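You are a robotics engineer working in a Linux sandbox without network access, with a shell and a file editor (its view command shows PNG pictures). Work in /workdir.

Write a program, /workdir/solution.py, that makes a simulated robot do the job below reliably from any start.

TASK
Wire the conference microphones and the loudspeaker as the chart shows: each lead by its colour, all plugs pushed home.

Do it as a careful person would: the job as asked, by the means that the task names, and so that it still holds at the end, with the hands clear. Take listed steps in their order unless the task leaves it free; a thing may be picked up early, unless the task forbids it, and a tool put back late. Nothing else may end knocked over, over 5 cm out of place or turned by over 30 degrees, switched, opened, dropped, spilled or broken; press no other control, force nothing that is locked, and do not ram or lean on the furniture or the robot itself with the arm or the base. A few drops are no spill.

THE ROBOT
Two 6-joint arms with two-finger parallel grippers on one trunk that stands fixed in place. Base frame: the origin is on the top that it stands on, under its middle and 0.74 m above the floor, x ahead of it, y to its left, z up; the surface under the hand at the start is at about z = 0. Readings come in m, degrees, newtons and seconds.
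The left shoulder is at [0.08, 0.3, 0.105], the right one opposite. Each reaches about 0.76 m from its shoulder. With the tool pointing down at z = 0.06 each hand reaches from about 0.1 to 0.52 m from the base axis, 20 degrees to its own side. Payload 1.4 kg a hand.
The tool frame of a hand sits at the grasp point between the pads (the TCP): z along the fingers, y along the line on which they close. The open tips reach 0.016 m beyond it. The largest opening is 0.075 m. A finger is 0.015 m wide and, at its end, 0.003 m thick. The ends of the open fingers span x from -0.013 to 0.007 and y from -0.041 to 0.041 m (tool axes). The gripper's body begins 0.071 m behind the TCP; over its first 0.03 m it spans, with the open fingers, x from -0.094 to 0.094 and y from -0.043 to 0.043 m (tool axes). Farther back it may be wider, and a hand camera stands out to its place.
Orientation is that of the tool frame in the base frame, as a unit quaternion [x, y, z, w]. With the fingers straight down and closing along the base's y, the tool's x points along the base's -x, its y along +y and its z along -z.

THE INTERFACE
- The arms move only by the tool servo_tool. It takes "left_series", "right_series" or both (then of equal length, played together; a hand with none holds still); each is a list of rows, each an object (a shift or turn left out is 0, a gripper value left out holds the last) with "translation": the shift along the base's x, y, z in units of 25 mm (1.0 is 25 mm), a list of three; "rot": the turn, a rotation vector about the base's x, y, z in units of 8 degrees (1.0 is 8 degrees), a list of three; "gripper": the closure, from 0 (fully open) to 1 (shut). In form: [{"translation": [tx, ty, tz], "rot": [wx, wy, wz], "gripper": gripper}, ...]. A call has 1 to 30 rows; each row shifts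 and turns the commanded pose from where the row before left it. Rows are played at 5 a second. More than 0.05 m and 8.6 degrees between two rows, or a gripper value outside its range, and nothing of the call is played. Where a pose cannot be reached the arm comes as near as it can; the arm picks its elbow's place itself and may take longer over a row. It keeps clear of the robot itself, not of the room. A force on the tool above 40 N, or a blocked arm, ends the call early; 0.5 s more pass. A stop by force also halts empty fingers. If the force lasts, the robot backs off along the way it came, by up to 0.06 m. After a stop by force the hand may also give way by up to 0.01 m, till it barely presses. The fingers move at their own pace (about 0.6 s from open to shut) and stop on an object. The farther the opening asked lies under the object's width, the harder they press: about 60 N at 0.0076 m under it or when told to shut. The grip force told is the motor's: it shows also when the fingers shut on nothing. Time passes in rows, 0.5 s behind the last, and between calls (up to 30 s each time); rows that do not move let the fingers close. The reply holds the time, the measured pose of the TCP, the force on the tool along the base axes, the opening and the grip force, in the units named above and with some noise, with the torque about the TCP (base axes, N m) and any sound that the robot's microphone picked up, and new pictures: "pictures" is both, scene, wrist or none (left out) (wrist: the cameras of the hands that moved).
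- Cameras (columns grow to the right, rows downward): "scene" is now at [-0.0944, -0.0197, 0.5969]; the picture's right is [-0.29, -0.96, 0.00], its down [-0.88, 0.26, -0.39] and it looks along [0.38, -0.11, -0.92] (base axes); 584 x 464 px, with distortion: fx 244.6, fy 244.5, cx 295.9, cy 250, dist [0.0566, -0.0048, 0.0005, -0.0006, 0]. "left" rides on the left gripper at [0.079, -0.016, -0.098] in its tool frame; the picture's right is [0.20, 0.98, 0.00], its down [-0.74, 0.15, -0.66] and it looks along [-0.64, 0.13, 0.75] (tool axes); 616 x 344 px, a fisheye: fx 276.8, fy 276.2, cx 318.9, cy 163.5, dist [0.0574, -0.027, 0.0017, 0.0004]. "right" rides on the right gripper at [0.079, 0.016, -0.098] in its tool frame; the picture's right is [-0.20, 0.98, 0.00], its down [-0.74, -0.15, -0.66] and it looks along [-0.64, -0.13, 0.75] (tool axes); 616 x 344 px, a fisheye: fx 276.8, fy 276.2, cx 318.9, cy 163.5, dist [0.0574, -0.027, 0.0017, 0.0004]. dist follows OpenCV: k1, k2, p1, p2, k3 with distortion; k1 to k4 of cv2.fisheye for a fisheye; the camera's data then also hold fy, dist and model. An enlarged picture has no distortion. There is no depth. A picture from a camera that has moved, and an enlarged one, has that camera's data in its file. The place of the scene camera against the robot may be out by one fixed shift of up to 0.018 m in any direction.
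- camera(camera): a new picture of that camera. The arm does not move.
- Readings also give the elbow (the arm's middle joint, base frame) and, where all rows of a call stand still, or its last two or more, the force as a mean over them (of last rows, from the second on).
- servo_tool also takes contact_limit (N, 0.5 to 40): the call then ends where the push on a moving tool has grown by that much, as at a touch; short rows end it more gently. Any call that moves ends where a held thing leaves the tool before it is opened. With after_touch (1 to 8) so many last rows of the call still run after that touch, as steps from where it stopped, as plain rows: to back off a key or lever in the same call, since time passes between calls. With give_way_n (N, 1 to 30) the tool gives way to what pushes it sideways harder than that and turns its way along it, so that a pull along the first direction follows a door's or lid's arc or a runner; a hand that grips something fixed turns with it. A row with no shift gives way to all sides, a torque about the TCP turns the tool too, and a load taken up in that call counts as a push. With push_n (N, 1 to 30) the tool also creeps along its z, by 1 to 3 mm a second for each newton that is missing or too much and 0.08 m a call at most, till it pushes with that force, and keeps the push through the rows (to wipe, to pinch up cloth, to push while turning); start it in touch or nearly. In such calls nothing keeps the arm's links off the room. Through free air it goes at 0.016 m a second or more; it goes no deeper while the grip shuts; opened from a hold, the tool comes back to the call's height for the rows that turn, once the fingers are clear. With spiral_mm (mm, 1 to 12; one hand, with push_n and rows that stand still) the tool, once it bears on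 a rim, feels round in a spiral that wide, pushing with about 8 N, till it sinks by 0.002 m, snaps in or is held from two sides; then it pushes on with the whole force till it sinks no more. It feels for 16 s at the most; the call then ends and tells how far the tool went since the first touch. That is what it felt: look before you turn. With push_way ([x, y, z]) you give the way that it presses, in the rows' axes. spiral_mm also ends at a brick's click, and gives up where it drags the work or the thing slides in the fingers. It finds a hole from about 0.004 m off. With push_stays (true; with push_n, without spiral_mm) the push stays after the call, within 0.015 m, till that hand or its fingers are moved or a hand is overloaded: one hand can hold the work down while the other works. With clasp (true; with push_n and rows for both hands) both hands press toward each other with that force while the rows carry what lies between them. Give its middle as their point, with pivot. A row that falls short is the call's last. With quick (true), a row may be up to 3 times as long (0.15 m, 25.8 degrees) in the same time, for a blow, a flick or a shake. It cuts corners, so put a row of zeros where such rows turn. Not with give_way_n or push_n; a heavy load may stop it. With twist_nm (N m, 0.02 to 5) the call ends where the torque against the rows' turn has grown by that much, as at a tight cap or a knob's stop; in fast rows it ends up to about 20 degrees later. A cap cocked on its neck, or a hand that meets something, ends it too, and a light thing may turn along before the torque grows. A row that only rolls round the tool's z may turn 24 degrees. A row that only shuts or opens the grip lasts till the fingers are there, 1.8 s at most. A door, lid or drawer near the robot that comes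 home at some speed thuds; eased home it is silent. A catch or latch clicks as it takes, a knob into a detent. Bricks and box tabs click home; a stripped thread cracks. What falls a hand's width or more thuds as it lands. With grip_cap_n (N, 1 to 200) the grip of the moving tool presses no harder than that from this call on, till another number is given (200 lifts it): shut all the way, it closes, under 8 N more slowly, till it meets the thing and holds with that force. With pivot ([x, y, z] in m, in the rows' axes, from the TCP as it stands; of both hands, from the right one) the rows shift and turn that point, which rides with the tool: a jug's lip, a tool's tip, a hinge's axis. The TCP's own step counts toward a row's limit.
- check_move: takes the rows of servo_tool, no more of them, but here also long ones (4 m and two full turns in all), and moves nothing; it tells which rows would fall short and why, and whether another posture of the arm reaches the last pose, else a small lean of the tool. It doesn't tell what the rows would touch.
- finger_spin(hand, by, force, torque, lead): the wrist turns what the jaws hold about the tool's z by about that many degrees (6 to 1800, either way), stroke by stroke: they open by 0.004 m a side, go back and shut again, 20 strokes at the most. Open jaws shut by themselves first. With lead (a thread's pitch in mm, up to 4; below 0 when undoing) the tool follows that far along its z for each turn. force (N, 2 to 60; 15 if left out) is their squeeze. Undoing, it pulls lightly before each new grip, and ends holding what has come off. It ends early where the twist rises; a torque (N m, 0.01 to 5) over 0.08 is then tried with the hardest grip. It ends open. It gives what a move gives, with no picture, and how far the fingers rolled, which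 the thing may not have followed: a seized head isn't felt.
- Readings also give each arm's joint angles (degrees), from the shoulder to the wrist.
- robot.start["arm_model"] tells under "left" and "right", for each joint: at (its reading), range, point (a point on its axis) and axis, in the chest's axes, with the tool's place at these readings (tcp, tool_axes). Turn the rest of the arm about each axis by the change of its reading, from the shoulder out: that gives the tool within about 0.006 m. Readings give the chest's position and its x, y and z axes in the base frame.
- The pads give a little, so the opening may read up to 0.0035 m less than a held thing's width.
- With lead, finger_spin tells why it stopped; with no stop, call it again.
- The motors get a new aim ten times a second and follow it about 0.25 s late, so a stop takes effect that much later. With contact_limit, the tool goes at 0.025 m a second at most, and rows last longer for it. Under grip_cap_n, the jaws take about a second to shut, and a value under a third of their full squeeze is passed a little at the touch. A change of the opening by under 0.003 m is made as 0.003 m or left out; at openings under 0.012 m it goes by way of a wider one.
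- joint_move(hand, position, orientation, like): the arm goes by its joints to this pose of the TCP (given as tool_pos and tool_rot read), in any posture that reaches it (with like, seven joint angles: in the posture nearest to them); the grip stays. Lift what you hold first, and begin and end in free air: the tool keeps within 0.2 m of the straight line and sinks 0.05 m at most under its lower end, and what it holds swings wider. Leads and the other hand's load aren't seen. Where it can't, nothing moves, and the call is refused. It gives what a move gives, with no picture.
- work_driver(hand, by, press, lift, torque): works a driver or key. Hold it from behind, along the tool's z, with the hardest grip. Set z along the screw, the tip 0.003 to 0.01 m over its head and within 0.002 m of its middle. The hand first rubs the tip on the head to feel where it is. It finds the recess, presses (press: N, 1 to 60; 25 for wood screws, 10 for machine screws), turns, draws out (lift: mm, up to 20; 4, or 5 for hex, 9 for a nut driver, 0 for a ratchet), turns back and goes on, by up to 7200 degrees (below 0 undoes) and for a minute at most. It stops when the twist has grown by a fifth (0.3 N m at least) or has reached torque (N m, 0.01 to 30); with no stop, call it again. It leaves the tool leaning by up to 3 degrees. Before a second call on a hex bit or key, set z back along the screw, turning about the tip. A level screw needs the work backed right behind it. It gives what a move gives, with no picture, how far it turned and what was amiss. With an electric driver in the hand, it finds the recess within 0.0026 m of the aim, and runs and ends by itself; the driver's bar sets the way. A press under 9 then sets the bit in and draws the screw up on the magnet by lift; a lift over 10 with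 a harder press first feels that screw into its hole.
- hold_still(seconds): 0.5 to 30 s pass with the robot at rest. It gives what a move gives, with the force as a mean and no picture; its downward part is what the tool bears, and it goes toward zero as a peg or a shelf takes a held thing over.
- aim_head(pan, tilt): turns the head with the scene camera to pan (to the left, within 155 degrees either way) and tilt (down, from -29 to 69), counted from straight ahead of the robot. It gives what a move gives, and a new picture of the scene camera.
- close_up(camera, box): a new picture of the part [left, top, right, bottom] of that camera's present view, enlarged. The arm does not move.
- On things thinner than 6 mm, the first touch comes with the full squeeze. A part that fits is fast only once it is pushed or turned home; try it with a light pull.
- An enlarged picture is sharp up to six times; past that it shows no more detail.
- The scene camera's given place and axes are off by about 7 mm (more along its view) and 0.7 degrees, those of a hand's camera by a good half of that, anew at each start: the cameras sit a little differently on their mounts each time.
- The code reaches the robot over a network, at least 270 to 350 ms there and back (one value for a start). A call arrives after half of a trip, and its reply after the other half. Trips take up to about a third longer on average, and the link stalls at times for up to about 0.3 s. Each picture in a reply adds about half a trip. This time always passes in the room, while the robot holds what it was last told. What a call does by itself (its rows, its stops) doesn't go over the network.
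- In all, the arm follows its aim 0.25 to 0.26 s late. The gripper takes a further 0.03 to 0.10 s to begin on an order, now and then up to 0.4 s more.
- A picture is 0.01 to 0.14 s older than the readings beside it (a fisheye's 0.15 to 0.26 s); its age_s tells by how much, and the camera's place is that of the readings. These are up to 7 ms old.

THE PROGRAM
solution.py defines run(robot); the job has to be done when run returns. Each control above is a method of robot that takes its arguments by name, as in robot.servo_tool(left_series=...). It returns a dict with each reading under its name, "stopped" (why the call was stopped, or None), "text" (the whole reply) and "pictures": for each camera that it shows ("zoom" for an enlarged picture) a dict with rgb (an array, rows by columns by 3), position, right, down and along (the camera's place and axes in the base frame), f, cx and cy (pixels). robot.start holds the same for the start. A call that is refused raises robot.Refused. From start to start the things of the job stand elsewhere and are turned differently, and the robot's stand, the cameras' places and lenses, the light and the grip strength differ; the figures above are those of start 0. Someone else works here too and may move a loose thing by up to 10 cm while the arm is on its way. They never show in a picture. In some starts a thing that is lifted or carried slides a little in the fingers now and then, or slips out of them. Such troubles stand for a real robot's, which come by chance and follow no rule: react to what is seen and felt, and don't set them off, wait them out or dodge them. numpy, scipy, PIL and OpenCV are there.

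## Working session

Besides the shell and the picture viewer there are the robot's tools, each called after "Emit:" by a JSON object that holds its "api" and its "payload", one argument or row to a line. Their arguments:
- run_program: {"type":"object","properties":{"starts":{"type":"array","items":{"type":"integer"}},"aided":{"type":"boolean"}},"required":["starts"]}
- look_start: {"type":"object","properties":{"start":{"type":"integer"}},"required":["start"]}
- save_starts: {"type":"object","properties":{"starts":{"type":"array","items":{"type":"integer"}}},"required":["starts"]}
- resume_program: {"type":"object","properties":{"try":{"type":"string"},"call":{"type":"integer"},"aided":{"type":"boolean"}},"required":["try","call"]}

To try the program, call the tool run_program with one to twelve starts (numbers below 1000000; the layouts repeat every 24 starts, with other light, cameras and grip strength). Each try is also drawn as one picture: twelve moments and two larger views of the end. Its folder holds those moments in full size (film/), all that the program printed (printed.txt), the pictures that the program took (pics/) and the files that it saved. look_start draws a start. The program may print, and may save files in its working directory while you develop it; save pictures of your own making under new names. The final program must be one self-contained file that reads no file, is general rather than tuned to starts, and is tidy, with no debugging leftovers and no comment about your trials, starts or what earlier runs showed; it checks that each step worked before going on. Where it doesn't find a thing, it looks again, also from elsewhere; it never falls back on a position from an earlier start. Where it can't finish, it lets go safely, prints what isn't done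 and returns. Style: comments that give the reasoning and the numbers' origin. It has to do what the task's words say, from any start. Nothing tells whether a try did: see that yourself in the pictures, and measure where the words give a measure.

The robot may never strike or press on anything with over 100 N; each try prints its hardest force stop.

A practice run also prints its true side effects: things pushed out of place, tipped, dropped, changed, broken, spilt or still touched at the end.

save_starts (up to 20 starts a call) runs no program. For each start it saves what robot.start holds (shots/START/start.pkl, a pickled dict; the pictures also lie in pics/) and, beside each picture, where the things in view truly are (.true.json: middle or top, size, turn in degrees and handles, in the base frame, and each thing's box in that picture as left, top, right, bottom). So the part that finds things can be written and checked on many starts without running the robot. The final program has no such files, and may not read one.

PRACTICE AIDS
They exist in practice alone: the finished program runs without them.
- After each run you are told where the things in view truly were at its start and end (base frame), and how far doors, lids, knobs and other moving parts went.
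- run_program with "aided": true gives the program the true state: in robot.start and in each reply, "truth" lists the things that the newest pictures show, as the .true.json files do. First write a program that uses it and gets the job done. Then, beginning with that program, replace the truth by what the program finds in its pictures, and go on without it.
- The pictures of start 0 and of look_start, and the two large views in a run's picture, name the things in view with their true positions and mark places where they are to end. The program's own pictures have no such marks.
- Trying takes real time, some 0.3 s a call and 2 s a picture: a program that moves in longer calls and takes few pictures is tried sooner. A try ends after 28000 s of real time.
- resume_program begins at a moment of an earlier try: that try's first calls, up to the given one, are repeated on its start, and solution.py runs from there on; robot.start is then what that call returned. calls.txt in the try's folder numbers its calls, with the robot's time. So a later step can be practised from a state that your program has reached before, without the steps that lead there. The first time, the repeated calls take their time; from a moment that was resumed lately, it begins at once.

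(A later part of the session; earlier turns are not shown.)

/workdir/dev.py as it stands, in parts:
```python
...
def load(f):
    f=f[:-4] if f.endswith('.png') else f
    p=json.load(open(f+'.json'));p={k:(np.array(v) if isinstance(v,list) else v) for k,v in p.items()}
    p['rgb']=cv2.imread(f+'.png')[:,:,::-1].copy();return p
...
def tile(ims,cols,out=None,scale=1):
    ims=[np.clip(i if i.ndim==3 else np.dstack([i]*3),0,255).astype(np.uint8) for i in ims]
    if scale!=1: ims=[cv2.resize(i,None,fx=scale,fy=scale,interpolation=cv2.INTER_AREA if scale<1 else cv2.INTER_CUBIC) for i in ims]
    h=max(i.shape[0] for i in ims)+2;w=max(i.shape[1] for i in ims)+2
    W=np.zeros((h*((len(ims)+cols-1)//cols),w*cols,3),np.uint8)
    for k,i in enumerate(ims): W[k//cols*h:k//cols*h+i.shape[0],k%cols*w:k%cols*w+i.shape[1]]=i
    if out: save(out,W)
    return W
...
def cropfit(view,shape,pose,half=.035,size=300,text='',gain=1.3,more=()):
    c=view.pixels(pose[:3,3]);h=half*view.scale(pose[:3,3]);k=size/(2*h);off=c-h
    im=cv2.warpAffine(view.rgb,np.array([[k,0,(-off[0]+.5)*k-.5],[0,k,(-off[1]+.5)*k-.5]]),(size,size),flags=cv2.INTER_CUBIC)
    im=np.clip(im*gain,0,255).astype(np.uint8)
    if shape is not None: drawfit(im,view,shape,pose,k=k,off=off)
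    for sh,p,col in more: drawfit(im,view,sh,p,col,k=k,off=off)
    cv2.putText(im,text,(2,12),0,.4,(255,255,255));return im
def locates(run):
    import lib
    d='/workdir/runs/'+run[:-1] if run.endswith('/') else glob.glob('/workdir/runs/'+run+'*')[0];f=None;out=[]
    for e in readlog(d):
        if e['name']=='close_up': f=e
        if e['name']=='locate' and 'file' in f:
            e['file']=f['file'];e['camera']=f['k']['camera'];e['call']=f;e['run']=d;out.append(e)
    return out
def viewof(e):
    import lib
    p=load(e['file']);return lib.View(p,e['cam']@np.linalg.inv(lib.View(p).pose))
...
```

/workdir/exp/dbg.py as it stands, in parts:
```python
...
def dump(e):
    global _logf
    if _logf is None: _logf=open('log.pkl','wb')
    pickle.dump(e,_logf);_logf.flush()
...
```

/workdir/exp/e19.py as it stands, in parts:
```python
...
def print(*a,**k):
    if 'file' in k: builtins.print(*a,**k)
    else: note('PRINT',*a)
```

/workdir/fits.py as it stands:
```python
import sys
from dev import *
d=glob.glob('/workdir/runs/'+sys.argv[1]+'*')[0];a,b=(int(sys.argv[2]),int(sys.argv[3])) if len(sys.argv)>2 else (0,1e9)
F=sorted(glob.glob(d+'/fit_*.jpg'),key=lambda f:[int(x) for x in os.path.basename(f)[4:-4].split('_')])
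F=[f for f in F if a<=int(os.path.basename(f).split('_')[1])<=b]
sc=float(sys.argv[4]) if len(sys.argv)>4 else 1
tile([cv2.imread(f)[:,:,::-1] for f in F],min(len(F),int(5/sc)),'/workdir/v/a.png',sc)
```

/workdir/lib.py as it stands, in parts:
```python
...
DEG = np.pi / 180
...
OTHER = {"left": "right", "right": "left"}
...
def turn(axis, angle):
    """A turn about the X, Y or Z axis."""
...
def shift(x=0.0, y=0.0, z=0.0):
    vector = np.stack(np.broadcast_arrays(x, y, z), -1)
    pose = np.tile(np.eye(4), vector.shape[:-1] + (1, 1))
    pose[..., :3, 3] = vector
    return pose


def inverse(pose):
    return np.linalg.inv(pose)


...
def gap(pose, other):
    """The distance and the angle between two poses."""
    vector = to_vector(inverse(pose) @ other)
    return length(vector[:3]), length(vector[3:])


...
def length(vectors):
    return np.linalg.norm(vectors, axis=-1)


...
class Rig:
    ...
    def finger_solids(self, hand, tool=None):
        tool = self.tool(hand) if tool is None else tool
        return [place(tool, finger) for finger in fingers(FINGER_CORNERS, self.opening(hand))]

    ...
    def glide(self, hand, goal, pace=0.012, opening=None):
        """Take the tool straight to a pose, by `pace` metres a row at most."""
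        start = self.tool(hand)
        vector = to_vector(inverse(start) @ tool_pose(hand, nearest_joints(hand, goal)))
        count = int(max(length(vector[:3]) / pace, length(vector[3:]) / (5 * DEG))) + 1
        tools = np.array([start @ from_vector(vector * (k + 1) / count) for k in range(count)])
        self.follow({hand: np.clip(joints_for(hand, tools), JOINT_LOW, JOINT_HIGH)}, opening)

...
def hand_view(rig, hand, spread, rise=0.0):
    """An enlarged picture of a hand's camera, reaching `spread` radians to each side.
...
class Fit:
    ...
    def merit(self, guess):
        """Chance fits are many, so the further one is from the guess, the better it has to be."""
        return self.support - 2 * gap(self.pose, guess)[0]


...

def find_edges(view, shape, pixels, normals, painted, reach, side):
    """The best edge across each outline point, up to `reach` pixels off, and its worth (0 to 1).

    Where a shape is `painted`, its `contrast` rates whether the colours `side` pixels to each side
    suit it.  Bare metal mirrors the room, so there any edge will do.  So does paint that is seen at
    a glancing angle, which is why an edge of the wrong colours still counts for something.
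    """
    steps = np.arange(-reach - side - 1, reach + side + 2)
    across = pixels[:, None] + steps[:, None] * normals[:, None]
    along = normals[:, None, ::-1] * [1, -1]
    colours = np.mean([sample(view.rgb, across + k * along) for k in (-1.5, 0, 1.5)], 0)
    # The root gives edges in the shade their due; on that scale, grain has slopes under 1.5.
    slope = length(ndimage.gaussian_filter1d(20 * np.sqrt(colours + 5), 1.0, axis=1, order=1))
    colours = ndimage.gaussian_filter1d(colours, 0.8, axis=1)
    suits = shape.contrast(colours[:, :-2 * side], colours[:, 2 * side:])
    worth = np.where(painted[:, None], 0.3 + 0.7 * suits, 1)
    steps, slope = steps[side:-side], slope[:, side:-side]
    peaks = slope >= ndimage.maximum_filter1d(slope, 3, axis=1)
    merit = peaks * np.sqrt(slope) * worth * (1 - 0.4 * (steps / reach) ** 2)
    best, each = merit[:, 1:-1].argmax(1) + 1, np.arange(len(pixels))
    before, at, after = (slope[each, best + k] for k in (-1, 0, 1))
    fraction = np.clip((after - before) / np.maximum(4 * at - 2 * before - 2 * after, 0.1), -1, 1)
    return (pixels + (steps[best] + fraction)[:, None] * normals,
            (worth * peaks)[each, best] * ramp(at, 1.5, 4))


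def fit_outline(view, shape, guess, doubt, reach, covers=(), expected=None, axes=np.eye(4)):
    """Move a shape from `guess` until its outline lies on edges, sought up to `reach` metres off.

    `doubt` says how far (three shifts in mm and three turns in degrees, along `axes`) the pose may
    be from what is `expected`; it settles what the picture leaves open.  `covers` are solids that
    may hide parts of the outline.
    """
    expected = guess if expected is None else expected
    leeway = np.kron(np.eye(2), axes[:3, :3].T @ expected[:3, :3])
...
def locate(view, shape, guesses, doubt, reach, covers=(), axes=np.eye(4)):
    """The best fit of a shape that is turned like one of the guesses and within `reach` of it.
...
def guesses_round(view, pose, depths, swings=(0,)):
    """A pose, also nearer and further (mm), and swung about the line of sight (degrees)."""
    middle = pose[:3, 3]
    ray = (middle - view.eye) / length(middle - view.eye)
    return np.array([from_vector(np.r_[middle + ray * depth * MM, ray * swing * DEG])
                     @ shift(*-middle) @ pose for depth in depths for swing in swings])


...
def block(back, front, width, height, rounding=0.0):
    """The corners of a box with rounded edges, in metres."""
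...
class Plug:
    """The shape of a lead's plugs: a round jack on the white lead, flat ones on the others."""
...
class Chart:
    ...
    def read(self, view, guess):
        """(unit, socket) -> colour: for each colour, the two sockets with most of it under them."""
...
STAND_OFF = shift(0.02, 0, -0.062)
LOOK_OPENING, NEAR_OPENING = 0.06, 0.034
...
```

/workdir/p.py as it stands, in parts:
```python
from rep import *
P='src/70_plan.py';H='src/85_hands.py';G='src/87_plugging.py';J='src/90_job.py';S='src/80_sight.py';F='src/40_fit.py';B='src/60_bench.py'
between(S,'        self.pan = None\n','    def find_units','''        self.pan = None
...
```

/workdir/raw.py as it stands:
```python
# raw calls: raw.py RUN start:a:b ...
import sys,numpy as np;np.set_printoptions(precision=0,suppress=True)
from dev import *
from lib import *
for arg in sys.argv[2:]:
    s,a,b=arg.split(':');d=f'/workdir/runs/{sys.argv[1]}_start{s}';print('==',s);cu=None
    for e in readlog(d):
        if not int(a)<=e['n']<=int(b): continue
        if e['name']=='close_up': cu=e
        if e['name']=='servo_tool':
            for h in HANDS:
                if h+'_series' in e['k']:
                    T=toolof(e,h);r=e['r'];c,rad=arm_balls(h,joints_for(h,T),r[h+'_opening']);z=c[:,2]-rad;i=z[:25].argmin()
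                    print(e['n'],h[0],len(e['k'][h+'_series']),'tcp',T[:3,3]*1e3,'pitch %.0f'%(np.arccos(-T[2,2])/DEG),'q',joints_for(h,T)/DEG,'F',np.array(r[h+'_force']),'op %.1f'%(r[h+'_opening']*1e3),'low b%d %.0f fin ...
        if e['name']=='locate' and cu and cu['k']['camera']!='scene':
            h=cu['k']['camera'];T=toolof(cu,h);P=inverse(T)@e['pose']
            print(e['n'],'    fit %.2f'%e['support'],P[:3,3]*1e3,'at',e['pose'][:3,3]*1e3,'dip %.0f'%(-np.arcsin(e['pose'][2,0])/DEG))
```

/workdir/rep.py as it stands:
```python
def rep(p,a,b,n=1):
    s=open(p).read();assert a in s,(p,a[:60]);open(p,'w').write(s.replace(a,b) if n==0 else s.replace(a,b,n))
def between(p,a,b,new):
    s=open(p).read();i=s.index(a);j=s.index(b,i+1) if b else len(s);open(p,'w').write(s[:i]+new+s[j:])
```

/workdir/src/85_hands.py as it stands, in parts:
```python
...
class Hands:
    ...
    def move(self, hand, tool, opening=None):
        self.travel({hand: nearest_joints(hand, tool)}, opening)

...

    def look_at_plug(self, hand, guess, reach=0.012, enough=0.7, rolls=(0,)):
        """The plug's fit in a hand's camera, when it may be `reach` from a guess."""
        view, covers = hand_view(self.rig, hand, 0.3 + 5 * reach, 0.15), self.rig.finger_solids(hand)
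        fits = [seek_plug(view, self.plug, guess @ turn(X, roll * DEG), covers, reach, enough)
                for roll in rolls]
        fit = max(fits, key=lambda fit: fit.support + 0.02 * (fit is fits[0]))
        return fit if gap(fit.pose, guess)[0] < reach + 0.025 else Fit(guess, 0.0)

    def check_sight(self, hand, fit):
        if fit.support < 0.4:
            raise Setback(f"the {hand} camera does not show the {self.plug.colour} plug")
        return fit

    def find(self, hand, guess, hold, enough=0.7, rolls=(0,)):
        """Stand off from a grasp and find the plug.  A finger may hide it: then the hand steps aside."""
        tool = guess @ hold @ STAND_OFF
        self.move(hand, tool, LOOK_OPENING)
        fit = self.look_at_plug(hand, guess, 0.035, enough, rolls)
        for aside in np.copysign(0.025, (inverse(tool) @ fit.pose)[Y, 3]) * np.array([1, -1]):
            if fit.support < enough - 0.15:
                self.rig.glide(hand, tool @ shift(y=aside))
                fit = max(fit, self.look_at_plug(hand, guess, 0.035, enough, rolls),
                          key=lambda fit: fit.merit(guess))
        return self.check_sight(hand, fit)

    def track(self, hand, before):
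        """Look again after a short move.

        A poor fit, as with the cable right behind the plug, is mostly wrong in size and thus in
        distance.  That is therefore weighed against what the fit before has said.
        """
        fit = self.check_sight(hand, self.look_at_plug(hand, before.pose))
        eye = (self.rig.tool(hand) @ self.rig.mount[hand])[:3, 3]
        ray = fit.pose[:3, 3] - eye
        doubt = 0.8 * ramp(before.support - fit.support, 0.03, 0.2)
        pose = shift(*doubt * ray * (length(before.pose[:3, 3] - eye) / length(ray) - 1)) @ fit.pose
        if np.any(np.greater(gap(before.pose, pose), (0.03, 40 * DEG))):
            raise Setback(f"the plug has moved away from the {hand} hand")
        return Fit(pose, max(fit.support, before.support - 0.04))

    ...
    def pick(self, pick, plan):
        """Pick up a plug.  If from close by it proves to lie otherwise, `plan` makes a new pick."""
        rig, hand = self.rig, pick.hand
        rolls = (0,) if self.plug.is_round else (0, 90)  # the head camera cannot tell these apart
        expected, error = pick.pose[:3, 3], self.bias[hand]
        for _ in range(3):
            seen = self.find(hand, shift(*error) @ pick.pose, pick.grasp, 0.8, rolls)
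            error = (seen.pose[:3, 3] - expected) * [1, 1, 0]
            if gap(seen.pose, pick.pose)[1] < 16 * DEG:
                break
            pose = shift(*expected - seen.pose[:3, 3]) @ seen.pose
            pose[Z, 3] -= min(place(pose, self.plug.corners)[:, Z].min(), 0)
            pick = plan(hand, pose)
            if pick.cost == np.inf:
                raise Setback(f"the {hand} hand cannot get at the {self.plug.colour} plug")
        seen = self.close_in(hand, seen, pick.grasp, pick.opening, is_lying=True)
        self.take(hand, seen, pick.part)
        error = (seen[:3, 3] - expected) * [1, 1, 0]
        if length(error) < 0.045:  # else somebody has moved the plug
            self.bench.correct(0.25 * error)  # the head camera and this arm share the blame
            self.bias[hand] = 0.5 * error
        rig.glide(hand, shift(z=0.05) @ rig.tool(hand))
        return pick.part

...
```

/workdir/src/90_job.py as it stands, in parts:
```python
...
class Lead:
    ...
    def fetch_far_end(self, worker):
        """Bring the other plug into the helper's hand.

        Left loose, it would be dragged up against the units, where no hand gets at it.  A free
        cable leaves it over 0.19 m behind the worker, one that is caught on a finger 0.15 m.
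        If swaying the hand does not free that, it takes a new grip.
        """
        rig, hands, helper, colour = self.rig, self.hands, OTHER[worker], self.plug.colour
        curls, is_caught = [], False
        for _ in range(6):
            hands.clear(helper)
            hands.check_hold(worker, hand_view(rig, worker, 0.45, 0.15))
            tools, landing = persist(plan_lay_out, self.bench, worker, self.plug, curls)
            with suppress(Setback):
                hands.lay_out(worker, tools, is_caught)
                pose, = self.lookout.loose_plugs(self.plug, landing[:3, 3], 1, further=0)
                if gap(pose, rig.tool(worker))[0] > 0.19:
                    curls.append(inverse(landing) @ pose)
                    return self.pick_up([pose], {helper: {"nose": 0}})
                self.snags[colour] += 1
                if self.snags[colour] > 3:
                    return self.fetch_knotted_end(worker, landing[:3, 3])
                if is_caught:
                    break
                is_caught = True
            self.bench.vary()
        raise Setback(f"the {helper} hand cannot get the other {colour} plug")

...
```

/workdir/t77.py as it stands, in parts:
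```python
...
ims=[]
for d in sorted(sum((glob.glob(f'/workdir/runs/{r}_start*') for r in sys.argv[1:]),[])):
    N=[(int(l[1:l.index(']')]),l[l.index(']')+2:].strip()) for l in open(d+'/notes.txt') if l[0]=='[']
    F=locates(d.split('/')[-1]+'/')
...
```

View /workdir/v/a.png

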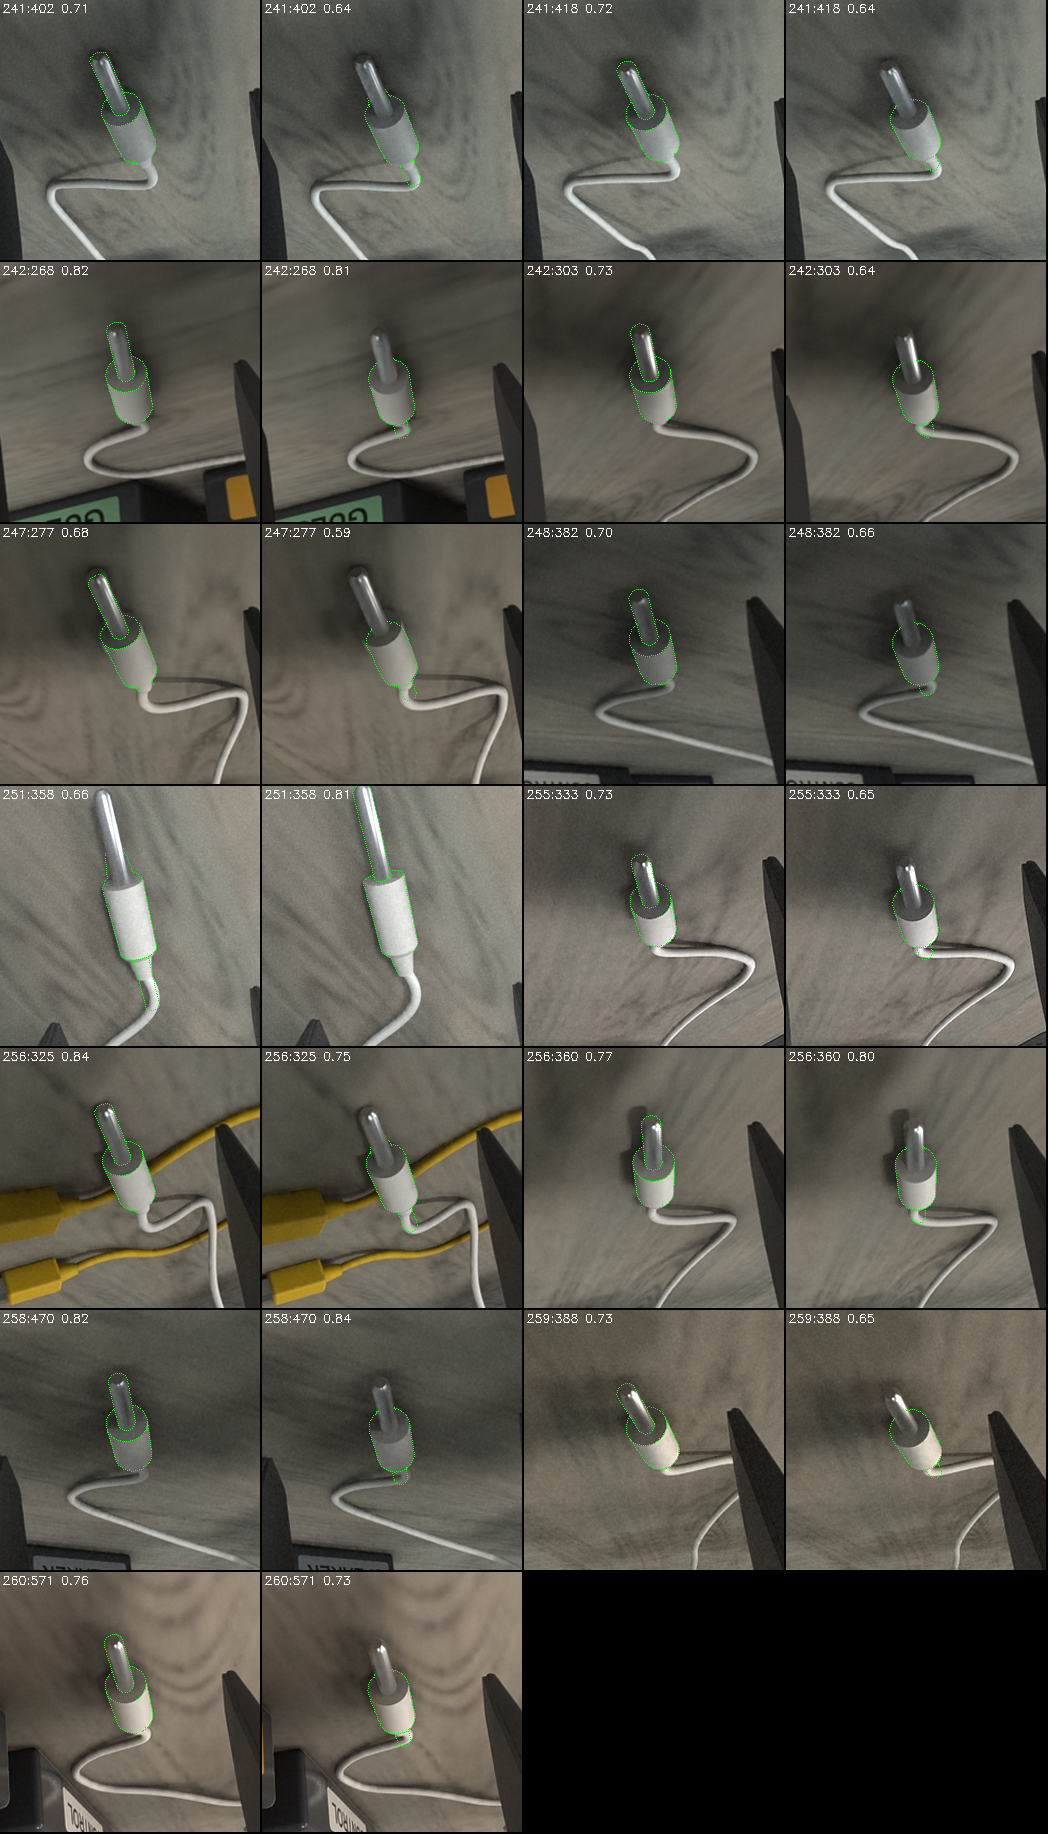

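```bash
cd /workdir && python - <<'P'
from rep import *
between('src/85_hands.py','    def look_at_plug(','    def check_sight','''    def look_at_plug(self, hand, guess, reach=0.012, is_lying=False):
        """The plug's fit in a hand's camera, when it may be `reach` from a guess.

        Of one that `is_lying` about, the head camera may have mixed up the sides or the ends.
        """
        view = hand_view(self.rig, hand, 0.3 + 5 * reach, 0.15)
        seek = partial(seek_plug, view, self.plug, covers=self.rig.finger_solids(hand), reach=reach,
                       enough=0.8 if is_lying else 0.7)
        fit = seek(guess)
        if is_lying:
            axis, angle, chance = (Z, 180, 0.08) if self.plug.is_round else (X, 90, 0.02)
            other = seek(guess @ turn(axis, angle * DEG))
            fit = other if other.support > fit.support + chance else fit
        return fit if gap(fit.pose, guess)[0] < reach + 0.025 else Fit(guess, 0.0)

''')
between('src/85_hands.py','    def find(','    def track','''    def find(self, hand, guess, hold, is_lying=False):
        """Stand off from a grasp and find the plug; should a finger hide it, step aside."""
        tool = guess @ hold @ STAND_OFF
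        self.move(hand, tool, LOOK_OPENING)
        fit = self.look_at_plug(hand, guess, 0.035, is_lying)
        for aside in np.copysign(0.025, (inverse(tool) @ fit.pose)[Y, 3]) * np.array([1, -1]):
            if fit.support < (0.65 if is_lying else 0.55):
                self.rig.glide(hand, tool @ shift(y=aside))
                fit = max(fit, self.look_at_plug(hand, guess, 0.035, is_lying),
                          key=lambda fit: fit.merit(guess))
        return self.check_sight(hand, fit)

''')
rep('src/85_hands.py','''        rolls = (0,) if self.plug.is_round else (0, 90)  # the head camera cannot tell these apart
''','')
rep('src/85_hands.py','pick.grasp, 0.8, rolls)','pick.grasp, is_lying=True)')
rep('src/90_job.py','''                if gap(pose, rig.tool(worker))[0] > 0.19:
''','''                if gap(pose, rig.tool(worker))[0] > 0.19:
                    if self.plug.is_round and pose[:3, X] @ landing[:3, X] < -0.5:
                        pose = pose @ turn(Z, np.pi)  # its cable has passed for its nose
''')
P
./build.sh; ./nn.sh 044 241:265:345 248:178:215 251:670:735| fold -w 4000; python t60.py 044 330 241:302:left 241:309:left 241:317:left 241:316:scene
```

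```text
== 241: [265] loose [268 235 7](0,0,0) [275 304 7](-2,0,0) [265] pick left body cost 8.2 lean 10 t=605 [280] take left body 12.7 [-5.3 -0.7 15.8] lean 10 [281] pass_to right nose t=641 [289] take right nose 4.9 [-1.1 -0.7 37.9] lean -90 [289] let_go left t=662 [291] pass_to left body t=666 [313] take left body 11.9 [-1.8 -0.8 8.2] lean 119 [313] let_go right t=709 [317] SETBACK far the white plug is no longer in place in th [319] SETBACK far the white plug is no longer in place in th [321] SETBACK far the white plug is no longer in place in th [323] SETBACK far the white plug is no longer in place in th [325] SETBACK far the white plug is no longer in place in th [327] SETBACK far the white plug is no longer in place in th [329] SETBACK far the white plug is no longer in place in th [330] SETBACK the white plug is no longer in place in the fi [331] PRINT Setback with the white lead: the white plug is n [331] lay_down left t=720 [333] let_go left t=736 [341] CONNECT white t=747 [342] loose [316 392 7](37,0,0) [321 191 7](-60,2,3) [342] pick left body cost 5.9 lean 20 t=747 
== 248: [181] take right body 14.0 [-0.4 -1.8 9.2] lean 130 [181] let_go left t=399 [186] lay_out right t=410 [195] loose [118 -9 7](136,0,-4) [195] pick left nose cost 3.1 lean -162 t=447 [196]  arm was blocked (arm near the robot's body); the comm [196] SETBACK far stopped in row 18 (left hand): the arm was [199] lay_out right t=458 [206] loose [198 59 8](106,1,-4) [206] pick left nose cost 4.3 lean -162 t=488 [208] SETBACK far the left hand cannot get at the blue plug [211] lay_out right t=500 
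== 251: [670] lay_out right t=1648 [678] loose [203 -134 16](99,41,-60) [678] SETBACK far the yellow cable is caught on a finger [680] lay_out right t=1684 [689] loose [214 -164 22](118,56,-4) [689] SETBACK far the yellow cable is caught on a finger [691] lay_out right t=1724 [699] loose [236 -227 16](106,48,-5) [699] fetch_knotted_end right t=1761 [701] loose [236 -283 17](97,57,-51) [701] SETBACK far the yellow plug cannot be got at [703] lay_out right t=1767 [712] loose [206 -121 16](101,40,-60) [712] fetch_knotted_end right t=1808 [714] loose [224 -182 11](109,-1,41) [714] pick left nose cost 1.4 lean -150 t=1814 [733] take left body 14.0 [3.6 1.8 12.4] lean 176 [735] SETBACK far the yellow lead has a knot 
```

View /workdir/v/a.png

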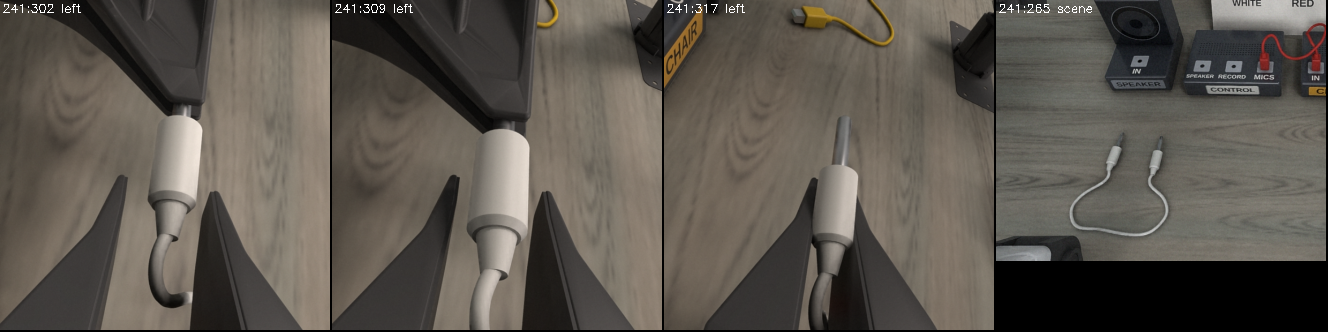

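```bash
cd /workdir; python raw.py 044 241:292:313 248:195:197 | cut -c1-150; cat src/10_arm.py | sed -n 60,148p
```

```text
== 241
292 r 14 tcp [287.6  90.1 120.3] pitch 85 q [ 39.2  26.7 132.1 -61.2  52.6 -96.8] F [-1.3 -1.2  2.2] op 4.9 low b0 45 fing 85  
293 l 30 tcp [265.  169.3 167.5] pitch 59 q [  9.4  -8.6 130.   67.7 -58.7  62.8] F [ 1.  -1.   2.1] op 59.7 low b0 45 fing 123  
294 l 5 tcp [274.4 174.7 170. ] pitch 62 q [ 11.6  -7.9 131.1  67.9 -61.3  70.8] F [-0.6  1.  -1.1] op 59.7 low b0 45 fing 125  
295     fit 0.82 [-26.9  11.7  86.1] at [272.  111.5 104.7] dip -8
296 l 9 tcp [269.9 138.  114.5] pitch 65 q [  2.   -4.  143.8  40.9 -64.6  90. ] F [-3.5 -2.7 -1. ] op 26.7 low b0 45 fing 69  
297     fit 0.68 [11.6 -1.3 14.7] at [271.9 119.8 118.7] dip -3
297     fit 0.68 [11.7 -1.4 14.6] at [271.9 119.9 118.8] dip -3
298 l 5 tcp [274.  146.4 137.2] pitch 60 q [  3.5  -7.5 137.5  52.3 -60.4  86.7] F [-0.8 -1.6 -0.5] op 26.7 low b0 45 fing 98  
299     fit 0.62 [-10.1   4.3  44.8] at [271.1 112.3 106.3] dip -9
299     fit 0.61 [-8.4  3.8 41.6] at [271.5 114.3 109.3] dip -14
300 l 5 tcp [270.5 146.2 120. ] pitch 66 q [  4.4   0.5 139.6  52.7 -65.6  83.8] F [0.3 1.6 0. ] op 26.7 low b0 45 fing 70  
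301 l 4 tcp [271.8 140.8 118.7] pitch 66 q [  2.9  -0.7 140.8  47.9 -65.8  87. ] F [-0.9  0.5 -1.5] op 26.7 low b0 45 fing 69  
302     fit 0.67 [ 8.2  1.4 20. ] at [271.  119.1 118.2] dip -3
302     fit 0.67 [ 8.4  1.3 19.8] at [271.1 119.3 118.4] dip -2
303 l 5 tcp [273.1 152.9 138.4] pitch 61 q [  5.2  -3.8 134.4  60.1 -60.   81.7] F [-0.5  1.6 -0.5] op 26.7 low b0 45 fing 98  
304 l 4 tcp [272.5 146.1 132.8] pitch 60 q [  3.2  -4.4 135.7  56.3 -59.6  84.8] F [-1.1 -0.7  0. ] op 26.7 low b0 45 fing 94  
305     fit 0.64 [ 0.4 -0.2 29.9] at [272.2 120.1 118.2] dip -3
305     fit 0.64 [ 0.5 -0.2 29.9] at [272.2 120.1 118.2] dip -3
306 l 5 tcp [272.3 130.  124.5] pitch 60 q [ -1.1  -7.  140.1  44.5 -60.1  93.9] F [-1.   0.   1.6] op 26.7 low b0 45 fing 86  
307     fit 0.51 [-1.8 -1.  15.2] at [273.4 117.8 115.4] dip -11
307     fit 0.61 [-8.3  1.6 28.1] at [270.7 109.7 103.4] dip -18
307     fit 0.63 [-8.6  1.6 28.6] at [270.6 109.4 102.8] dip -17
308 l 7 tcp [267.6 118.9 103.6] pitch 75 q [ -2.6   2.  151.7  16.7 -75.2 105.3] F [-3.6 -2.4 -0.9] op 26.7 low b17 18 fing 40  
309     fit 0.55 [ 7.4  0.3 11. ] at [268.  106.4 108. ] dip -13
309     fit 0.55 [ 8.4 -0.1  9. ] at [268.5 108.1 109.5] dip -17
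310 l 5 tcp [269.2 122.1 116.9] pitch 70 q [ -2.   -5.5 149.4  26.6 -69.9 106.9] F [ 1.4  1.7 -0.8] op 26.7 low b17 40 fing 61  
311 l 4 tcp [268.2 115.4 111.7] pitch 70 q [ -3.9  -6.2 151.6  19.9 -69.  112.2] F [-0.6  0.9 -0.1] op 26.7 low b17 35 fing 57  
312     fit 0.59 [-1.8 -0.8  8.2] at [269.  108.4 107.1] dip -9
312     fit 0.60 [-3.3 -0.3 11.3] at [268.4 105.9 104.6] dip -3
313 l 2 tcp [269.5 115.9 111.4] pitch 70 q [ -3.8  -6.  151.5  19.8 -68.9 112.2] F [1.1 2.3 0.4] op 11.9 low b17 35 fing 57  
== 248
196 l 20 tcp [97.2 44.8 75.8] pitch 20 q [-79.9 -12.2 126.6  46.8   6.7  39.1] F [-1.5 -0.5 -3.5] op 60.6 low b0 45 fing 56 stopped in row 18 (left ha
                           / np.repeat([3 * MM, 15 * DEG], 3),
                           np.clip(joints_for(hand, tool), low, high), bounds=(low, high))
    if length(result.fun) > 1:
        raise Setback(f"the {hand} arm does not reach")
    return result.x


def jacobian(hand, q, point):
    """How a point that rides on the tool shifts (3 rows) and turns (3 rows) with each joint."""
    frames = np.array(links(hand, q)[:6])
    axes = frames[range(6), :3, [Z, Y, Y, Y, X, Z]]
    return np.hstack([np.cross(axes, point - frames[:, :3, 3]), axes]).T


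# The arm's bulk as balls (x, y, z, radius in mm) by link: the hand from the robot's description,
# the rest as measured in the head camera's pictures.
ARM_BALLS = {
    0: [(0, 0, 0, 60)],
    1: [(0, 0, z, 48) for z in (60, 130, 200, 264)],
    2: [(-35, 0, 60, 48), (-30, 0, 110, 42), (-20, 0, 160, 40), (-10, 0, 210, 40)],
    3: [(0, 0, 0, 46), (35, 0, -35, 36), (38, 0, -74, 38)],
}
HAND_BALLS = np.array([(-44, 0, -166, 38), (-44, 0, -125, 36), (87, 0, -107, 32), (50, 0, -115, 16),
                       (15, 0, -120, 18), (-85, -20, -72, 20), (-85, 20, -72, 20)]
                      + [(x, y, -88, 22) for x in (-76, -44, -12) for y in (-25, 25)]) * MM
# A finger is a wedge; y counts outward from its pad.  Its edge on the camera's side runs along the
# tool's z, the other slants back at 45 degrees.
FINGER_BALLS = np.array([(3, 1.5, 14, 2), (-4, 1.5, 14, 2), (2, 2.5, 7, 3), (-9, 2.5, 7, 3),
                         (1, 4, -3, 4.5), (-17, 4, -3, 4.5), (0, 5, -16, 6), (-14, 5, -16, 6),
                         (-28, 5, -16, 6), (-4, 6, -34, 10), (-38, 6, -32, 10), (-8, 9, -56, 14),
                         (-48, 9, -50, 14), (-66, 10, -66, 14)]) * MM
FINGER_CORNERS = np.array([(x, y, z) for xs, ys, z in (((-5, 5), (0, 3), 16),
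                                                       ((-80, 7), (0, 24), -71))
                           for x in xs for y in ys]) * MM
TIPS = shift(z=0.016)  # the middle between the fingertips
NO_LOAD = np.zeros((0, 4))


def fingers(points, opening):
    """Points on one finger, as they lie on each of the two in the tool frame."""
    return [(points[:, :3] + [0, opening / 2, 0]) * [1, side, 1] for side in (1, -1)]


def hand_balls(opening, load=NO_LOAD):
    """The centres (in the tool frame) and radii of the balls for a hand and what it holds."""
    balls = np.vstack([HAND_BALLS, load] + [np.c_[finger, FINGER_BALLS[:, 3]]
                                            for finger in fingers(FINGER_BALLS, opening)])
    return balls[:, :3], balls[:, 3]


def arm_balls(hand, q, opening, load=NO_LOAD):
    """The same for a whole arm, in the base frame."""
    frames = links(hand, q)
    groups = [(frames[link], np.array(balls)[:, :3] * MM, np.array(balls)[:, 3] * MM)
              for link, balls in ARM_BALLS.items()] + [(frames[-1], *hand_balls(opening, load))]
    return (np.concatenate([place(frame, centres) for frame, centres, _ in groups], -2),
            np.concatenate([radii for _, _, radii in groups]))


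def line_distance(points, start, end):
    """How far points lie from the stretch between two others."""
    start, way = start[..., None, :], (end - start)[..., None, :]
    share = np.clip(((points - start) * way).sum(-1) / (way ** 2).sum(-1), 0, 1)
    return length(points - start - share[..., None] * way)


def line_clearance(tool, start, end):
    """How far a gripper's body and its camera keep from the stretch between two points."""
    return (line_distance(place(tool, HAND_BALLS[:, :3]), start, end) - HAND_BALLS[:, 3]).min(-1)


def foot_clearance(tool):
    """The robot keeps its hands 0.075 m from the axes of the arms' feet."""
    return np.min([line_clearance(tool, base * [1, 1, 0], base) - 0.075
                   for base in ARM_BASE.values()], 0)


def ball_clearance(balls, others):
    """The narrowest gap between two sets of balls."""
    (a, a_radii), (b, b_radii) = balls, others
    square = ((a ** 2).sum(-1)[..., :, None] + (b ** 2).sum(-1)[..., None, :]
              - 2 * a @ np.swapaxes(b, -1, -2))
    return (np.sqrt(np.abs(square)) - a_radii[..., :, None] - b_radii[..., None, :]).min((-1, -2))


def box_distance(points, pose, half):
    """How far points lie outside a box (below 0: inside)."""
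    beyond = np.abs(place(inverse(pose), points)) - half
    return length(np.maximum(beyond, 0)) + np.minimum(beyond.max(-1), 0)
```

```bash
cd /workdir && python fits.py 044_start241 295 312
```

```text
(no output)
```

View /workdir/v/a.png

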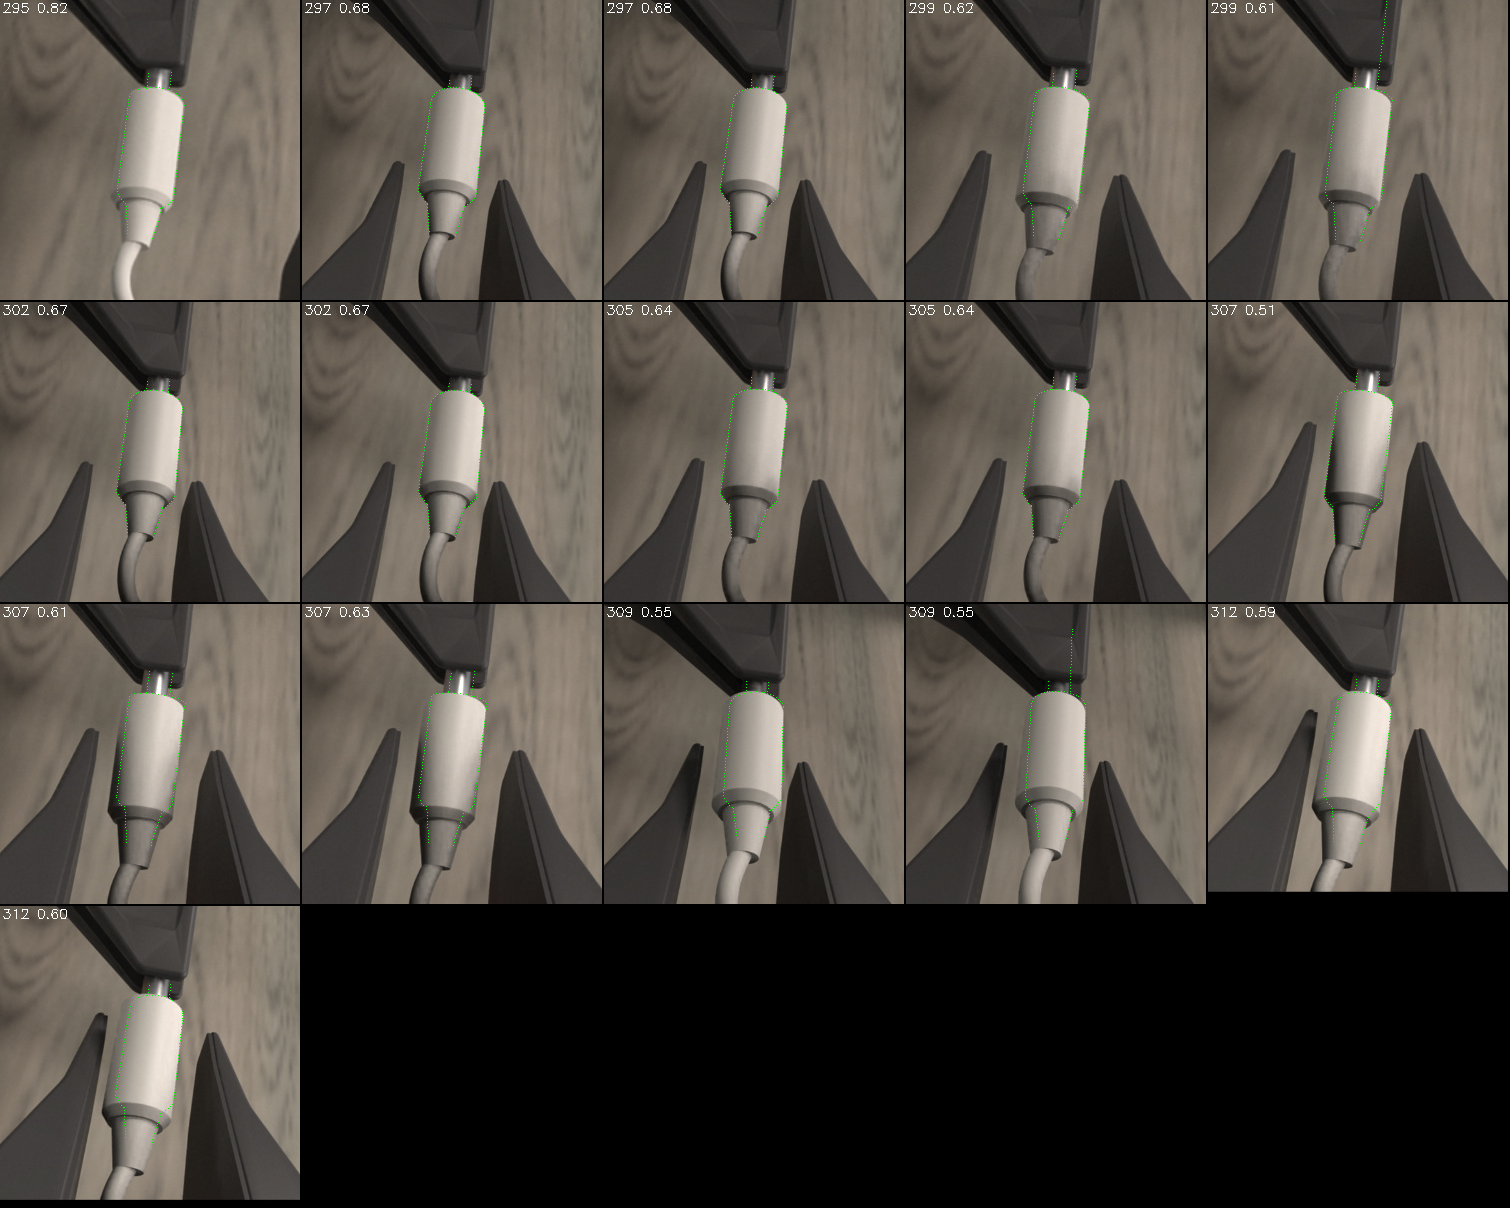

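```bash
cd /workdir && cat > t78.py <<'P'
# consistency of white fits within one approach, for variants of the edge measure
import sys,time,os
os.environ['OMP_NUM_THREADS']='1';os.environ['OPENBLAS_NUM_THREADS']='1'
from dev import *
cv2.setNumThreads(1)
import lib
from lib import *
src=open('lib.py').read();i=src.index('def find_edges');j=src.index('def fit_outline');FE=src[i:j]
OLD='slope = length(ndimage.gaussian_filter1d(20 * np.sqrt(colours + 5), 1.0, axis=1, order=1))'
def variant(name):
    s=FE
    if name.startswith('hp'):
        k=float(name[2:])
        s=s.replace(OLD,'slope = ndimage.gaussian_filter1d(20 * np.sqrt(colours + 5), 1.0, axis=1, order=1); slope = length(slope - %f*ndimage.median_filter(slope,(1,2*side+3,1)))'%k)
    if name.startswith('op'):
        k=int(name[2:])
        s=s.replace(OLD,OLD+'; slope -= np.maximum(ndimage.grey_opening(slope,(1,%d))-0.5,0)'%k)
    if name.startswith('cap'):
        s=s.replace('np.sqrt(slope) * worth','np.sqrt(np.maximum(slope-1.5,0)) * worth').replace(OLD,OLD+'; slope -= np.maximum(ndimage.grey_opening(slope,(1,7))-0.5,0)')
    exec(s,lib.__dict__)
if not os.path.exists('t78.pkl'):
    S=[]
    for d in sorted(sum((glob.glob(f'/workdir/runs/{r}_start*') for r in('041','044')),[])):
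        N=[(int(l[1:l.index(']')]),l[l.index(']')+2:].strip()) for l in open(d+'/notes.txt') if l[0]=='[']
        F=locates(d.split('/')[-1]+'/')
        for k,(n,t) in enumerate(N):
            if not t.startswith(('pass_to','pick')): continue
            end=next((m for m,u in N[k+1:] if u.startswith(('take','RETRY','SETB'))),n)
            if d.endswith('251') and 355<n<560: continue
            B={}
            for e in F:
                if n<e['n']<=end and e['by']=='seek_plug' and e['shape']=='white' and e['support']>B.get(e['n'],{'support':0})['support']: B[e['n']]=e
            if len(B)>=3: S.append((d[-3:],t,[{k:e[k] for k in('file','cam','pose','covers','n','support')}|{'r':e['call']['r']} for e in list(B.values())[:7]]))
    pickle.dump(S,open('t78.pkl','wb'))
S=pickle.load(open('t78.pkl','rb'))
for name in sys.argv[1:]:
    variant(name);R=[];t0=time.time()
    for s,t,E in S:
        p=Plug('white');out=[]
        for e in E:
            v=viewof(e);g=e['pose']
            if t.startswith('pass_to'):
                giver=OTHER[t.split()[1]]
                if t.split()[2]=='body': p.jaws=[block(21,60,30,30)]
            f=locate(v,p,guesses_round(v,g,(0,-9,9,-18,18)),(20,20,20,8,8,8),.004,e['covers']);out.append((f.pose[:3,3],f.support))
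        P=np.array([o[0] for o in out]);R+=[(t.startswith('pick'),t.split()[2]=='nose',length(q-np.median(P,0))*1e3,o[1]) for q,o in zip(P,out)]
    R=np.array(R)
    for pk,no in((0,0),(0,1),(1,0),(1,1)):
        m=(R[:,0]==pk)&(R[:,1]==no)
        print(name,'pick' if pk else 'pass','nose' if no else 'body',m.sum(),'dev',np.percentile(R[m,2],[50,75,90,95]),'>5mm',(R[m,2]>5).sum(),'support',np.percentile(R[m,3]*100,[5,25,50]),flush=True)
    print(time.time()-t0)
P
python t78.py; (timeout 500 python t78.py old op7 > o1.txt 2>&1 &  timeout 500 python t78.py hp1 cap > o2.txt 2>&1; wait); cat o1.txt o2.txt
```

```text
old pass body 173 dev [ 2.5  5.4 11.2 16.8] >5mm 48 support [55.7 63.4 69.1]
old pass nose 70 dev [0.8 1.3 2.6 3.9] >5mm 2 support [58.3 62.7 65.6]
old pick body 69 dev [0.6 1.1 2.  3.2] >5mm 0 support [83.1 92.3 93.9]
old pick nose 89 dev [0.9 1.8 3.3 5.6] >5mm 6 support [67.1 72.5 77.9]
142.8591651916504
op7 pass body 173 dev [ 1.8  4.1 11.2 17.1] >5mm 37 support [53.4 63.4 67.8]
op7 pass nose 70 dev [0.7 1.4 3.2 3.9] >5mm 2 support [55.1 60.8 63.5]
op7 pick body 69 dev [0.6 1.1 2.  3.2] >5mm 0 support [81.8 90.6 93. ]
op7 pick nose 89 dev [0.9 1.7 3.4 5.1] >5mm 5 support [65.2 71.6 76.3]
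125.62412929534912
hp1 pass body 173 dev [ 1.4  3.7  7.2 12.1] >5mm 32 support [53.6 63.6 67.8]
hp1 pass nose 70 dev [0.8 1.4 2.9 3.6] >5mm 1 support [55.1 60.7 64.2]
hp1 pick body 69 dev [0.6 1.2 2.  3.2] >5mm 0 support [81.4 90.2 92.9]
hp1 pick nose 89 dev [0.9 1.6 3.7 5.7] >5mm 7 support [64.4 69.9 75.5]
162.50716352462769
cap pass body 173 dev [ 1.4  3.9 10.4 16.8] >5mm 34 support [54.1 63.4 68. ]
cap pass nose 70 dev [0.7 1.3 3.2 3.9] >5mm 3 support [54.5 60.4 63.5]
cap pick body 69 dev [0.6 1.1 1.9 3.2] >5mm 0 support [82.  90.7 93.2]
cap pick nose 89 dev [0.9 1.8 3.4 5.1] >5mm 5 support [65.4 71.6 76.6]
125.00414633750916
```

```bash
cd /workdir && python - <<'P'
from rep import *
rep('t78.py',"    for s,t,E in S:\n","    ims=[]\n    for s,t,E in S:\n        if os.environ.get('ONLY') and not(t.startswith('pass') and t.split()[2]=='body'): continue\n")
rep('t78.py',"out.append((f.pose[:3,3],f.support))","out.append((f.pose[:3,3],f.support,v,f,e['n']))")
rep('t78.py',"    R=np.array(R)\n","""        k=length(P-np.median(P,0)).argmax();o=out[k];dv=length(P[k]-o[2].eye)-length(np.median(P,0)-o[2].eye)
        if abs(dv)>.005: ims.append(cropfit(o[2],p,o[3].pose,.035,290,'%s:%d %.2f %+d'%(s,o[4],o[1],dv*1e3)))
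    tile(ims,5,'v/%s.png'%name)
    R=np.array(R)
""")
rep('t78.py',"        print(name,","        if m.any(): print(name,")
P
ONLY=1 python t78.py hp1; cp v/hp1.png v/a.png
```

```text
hp1 pass body 173 dev [ 1.4  3.7  7.2 12.1] >5mm 32 support [53.6 63.6 67.8]
67.13284873962402
```

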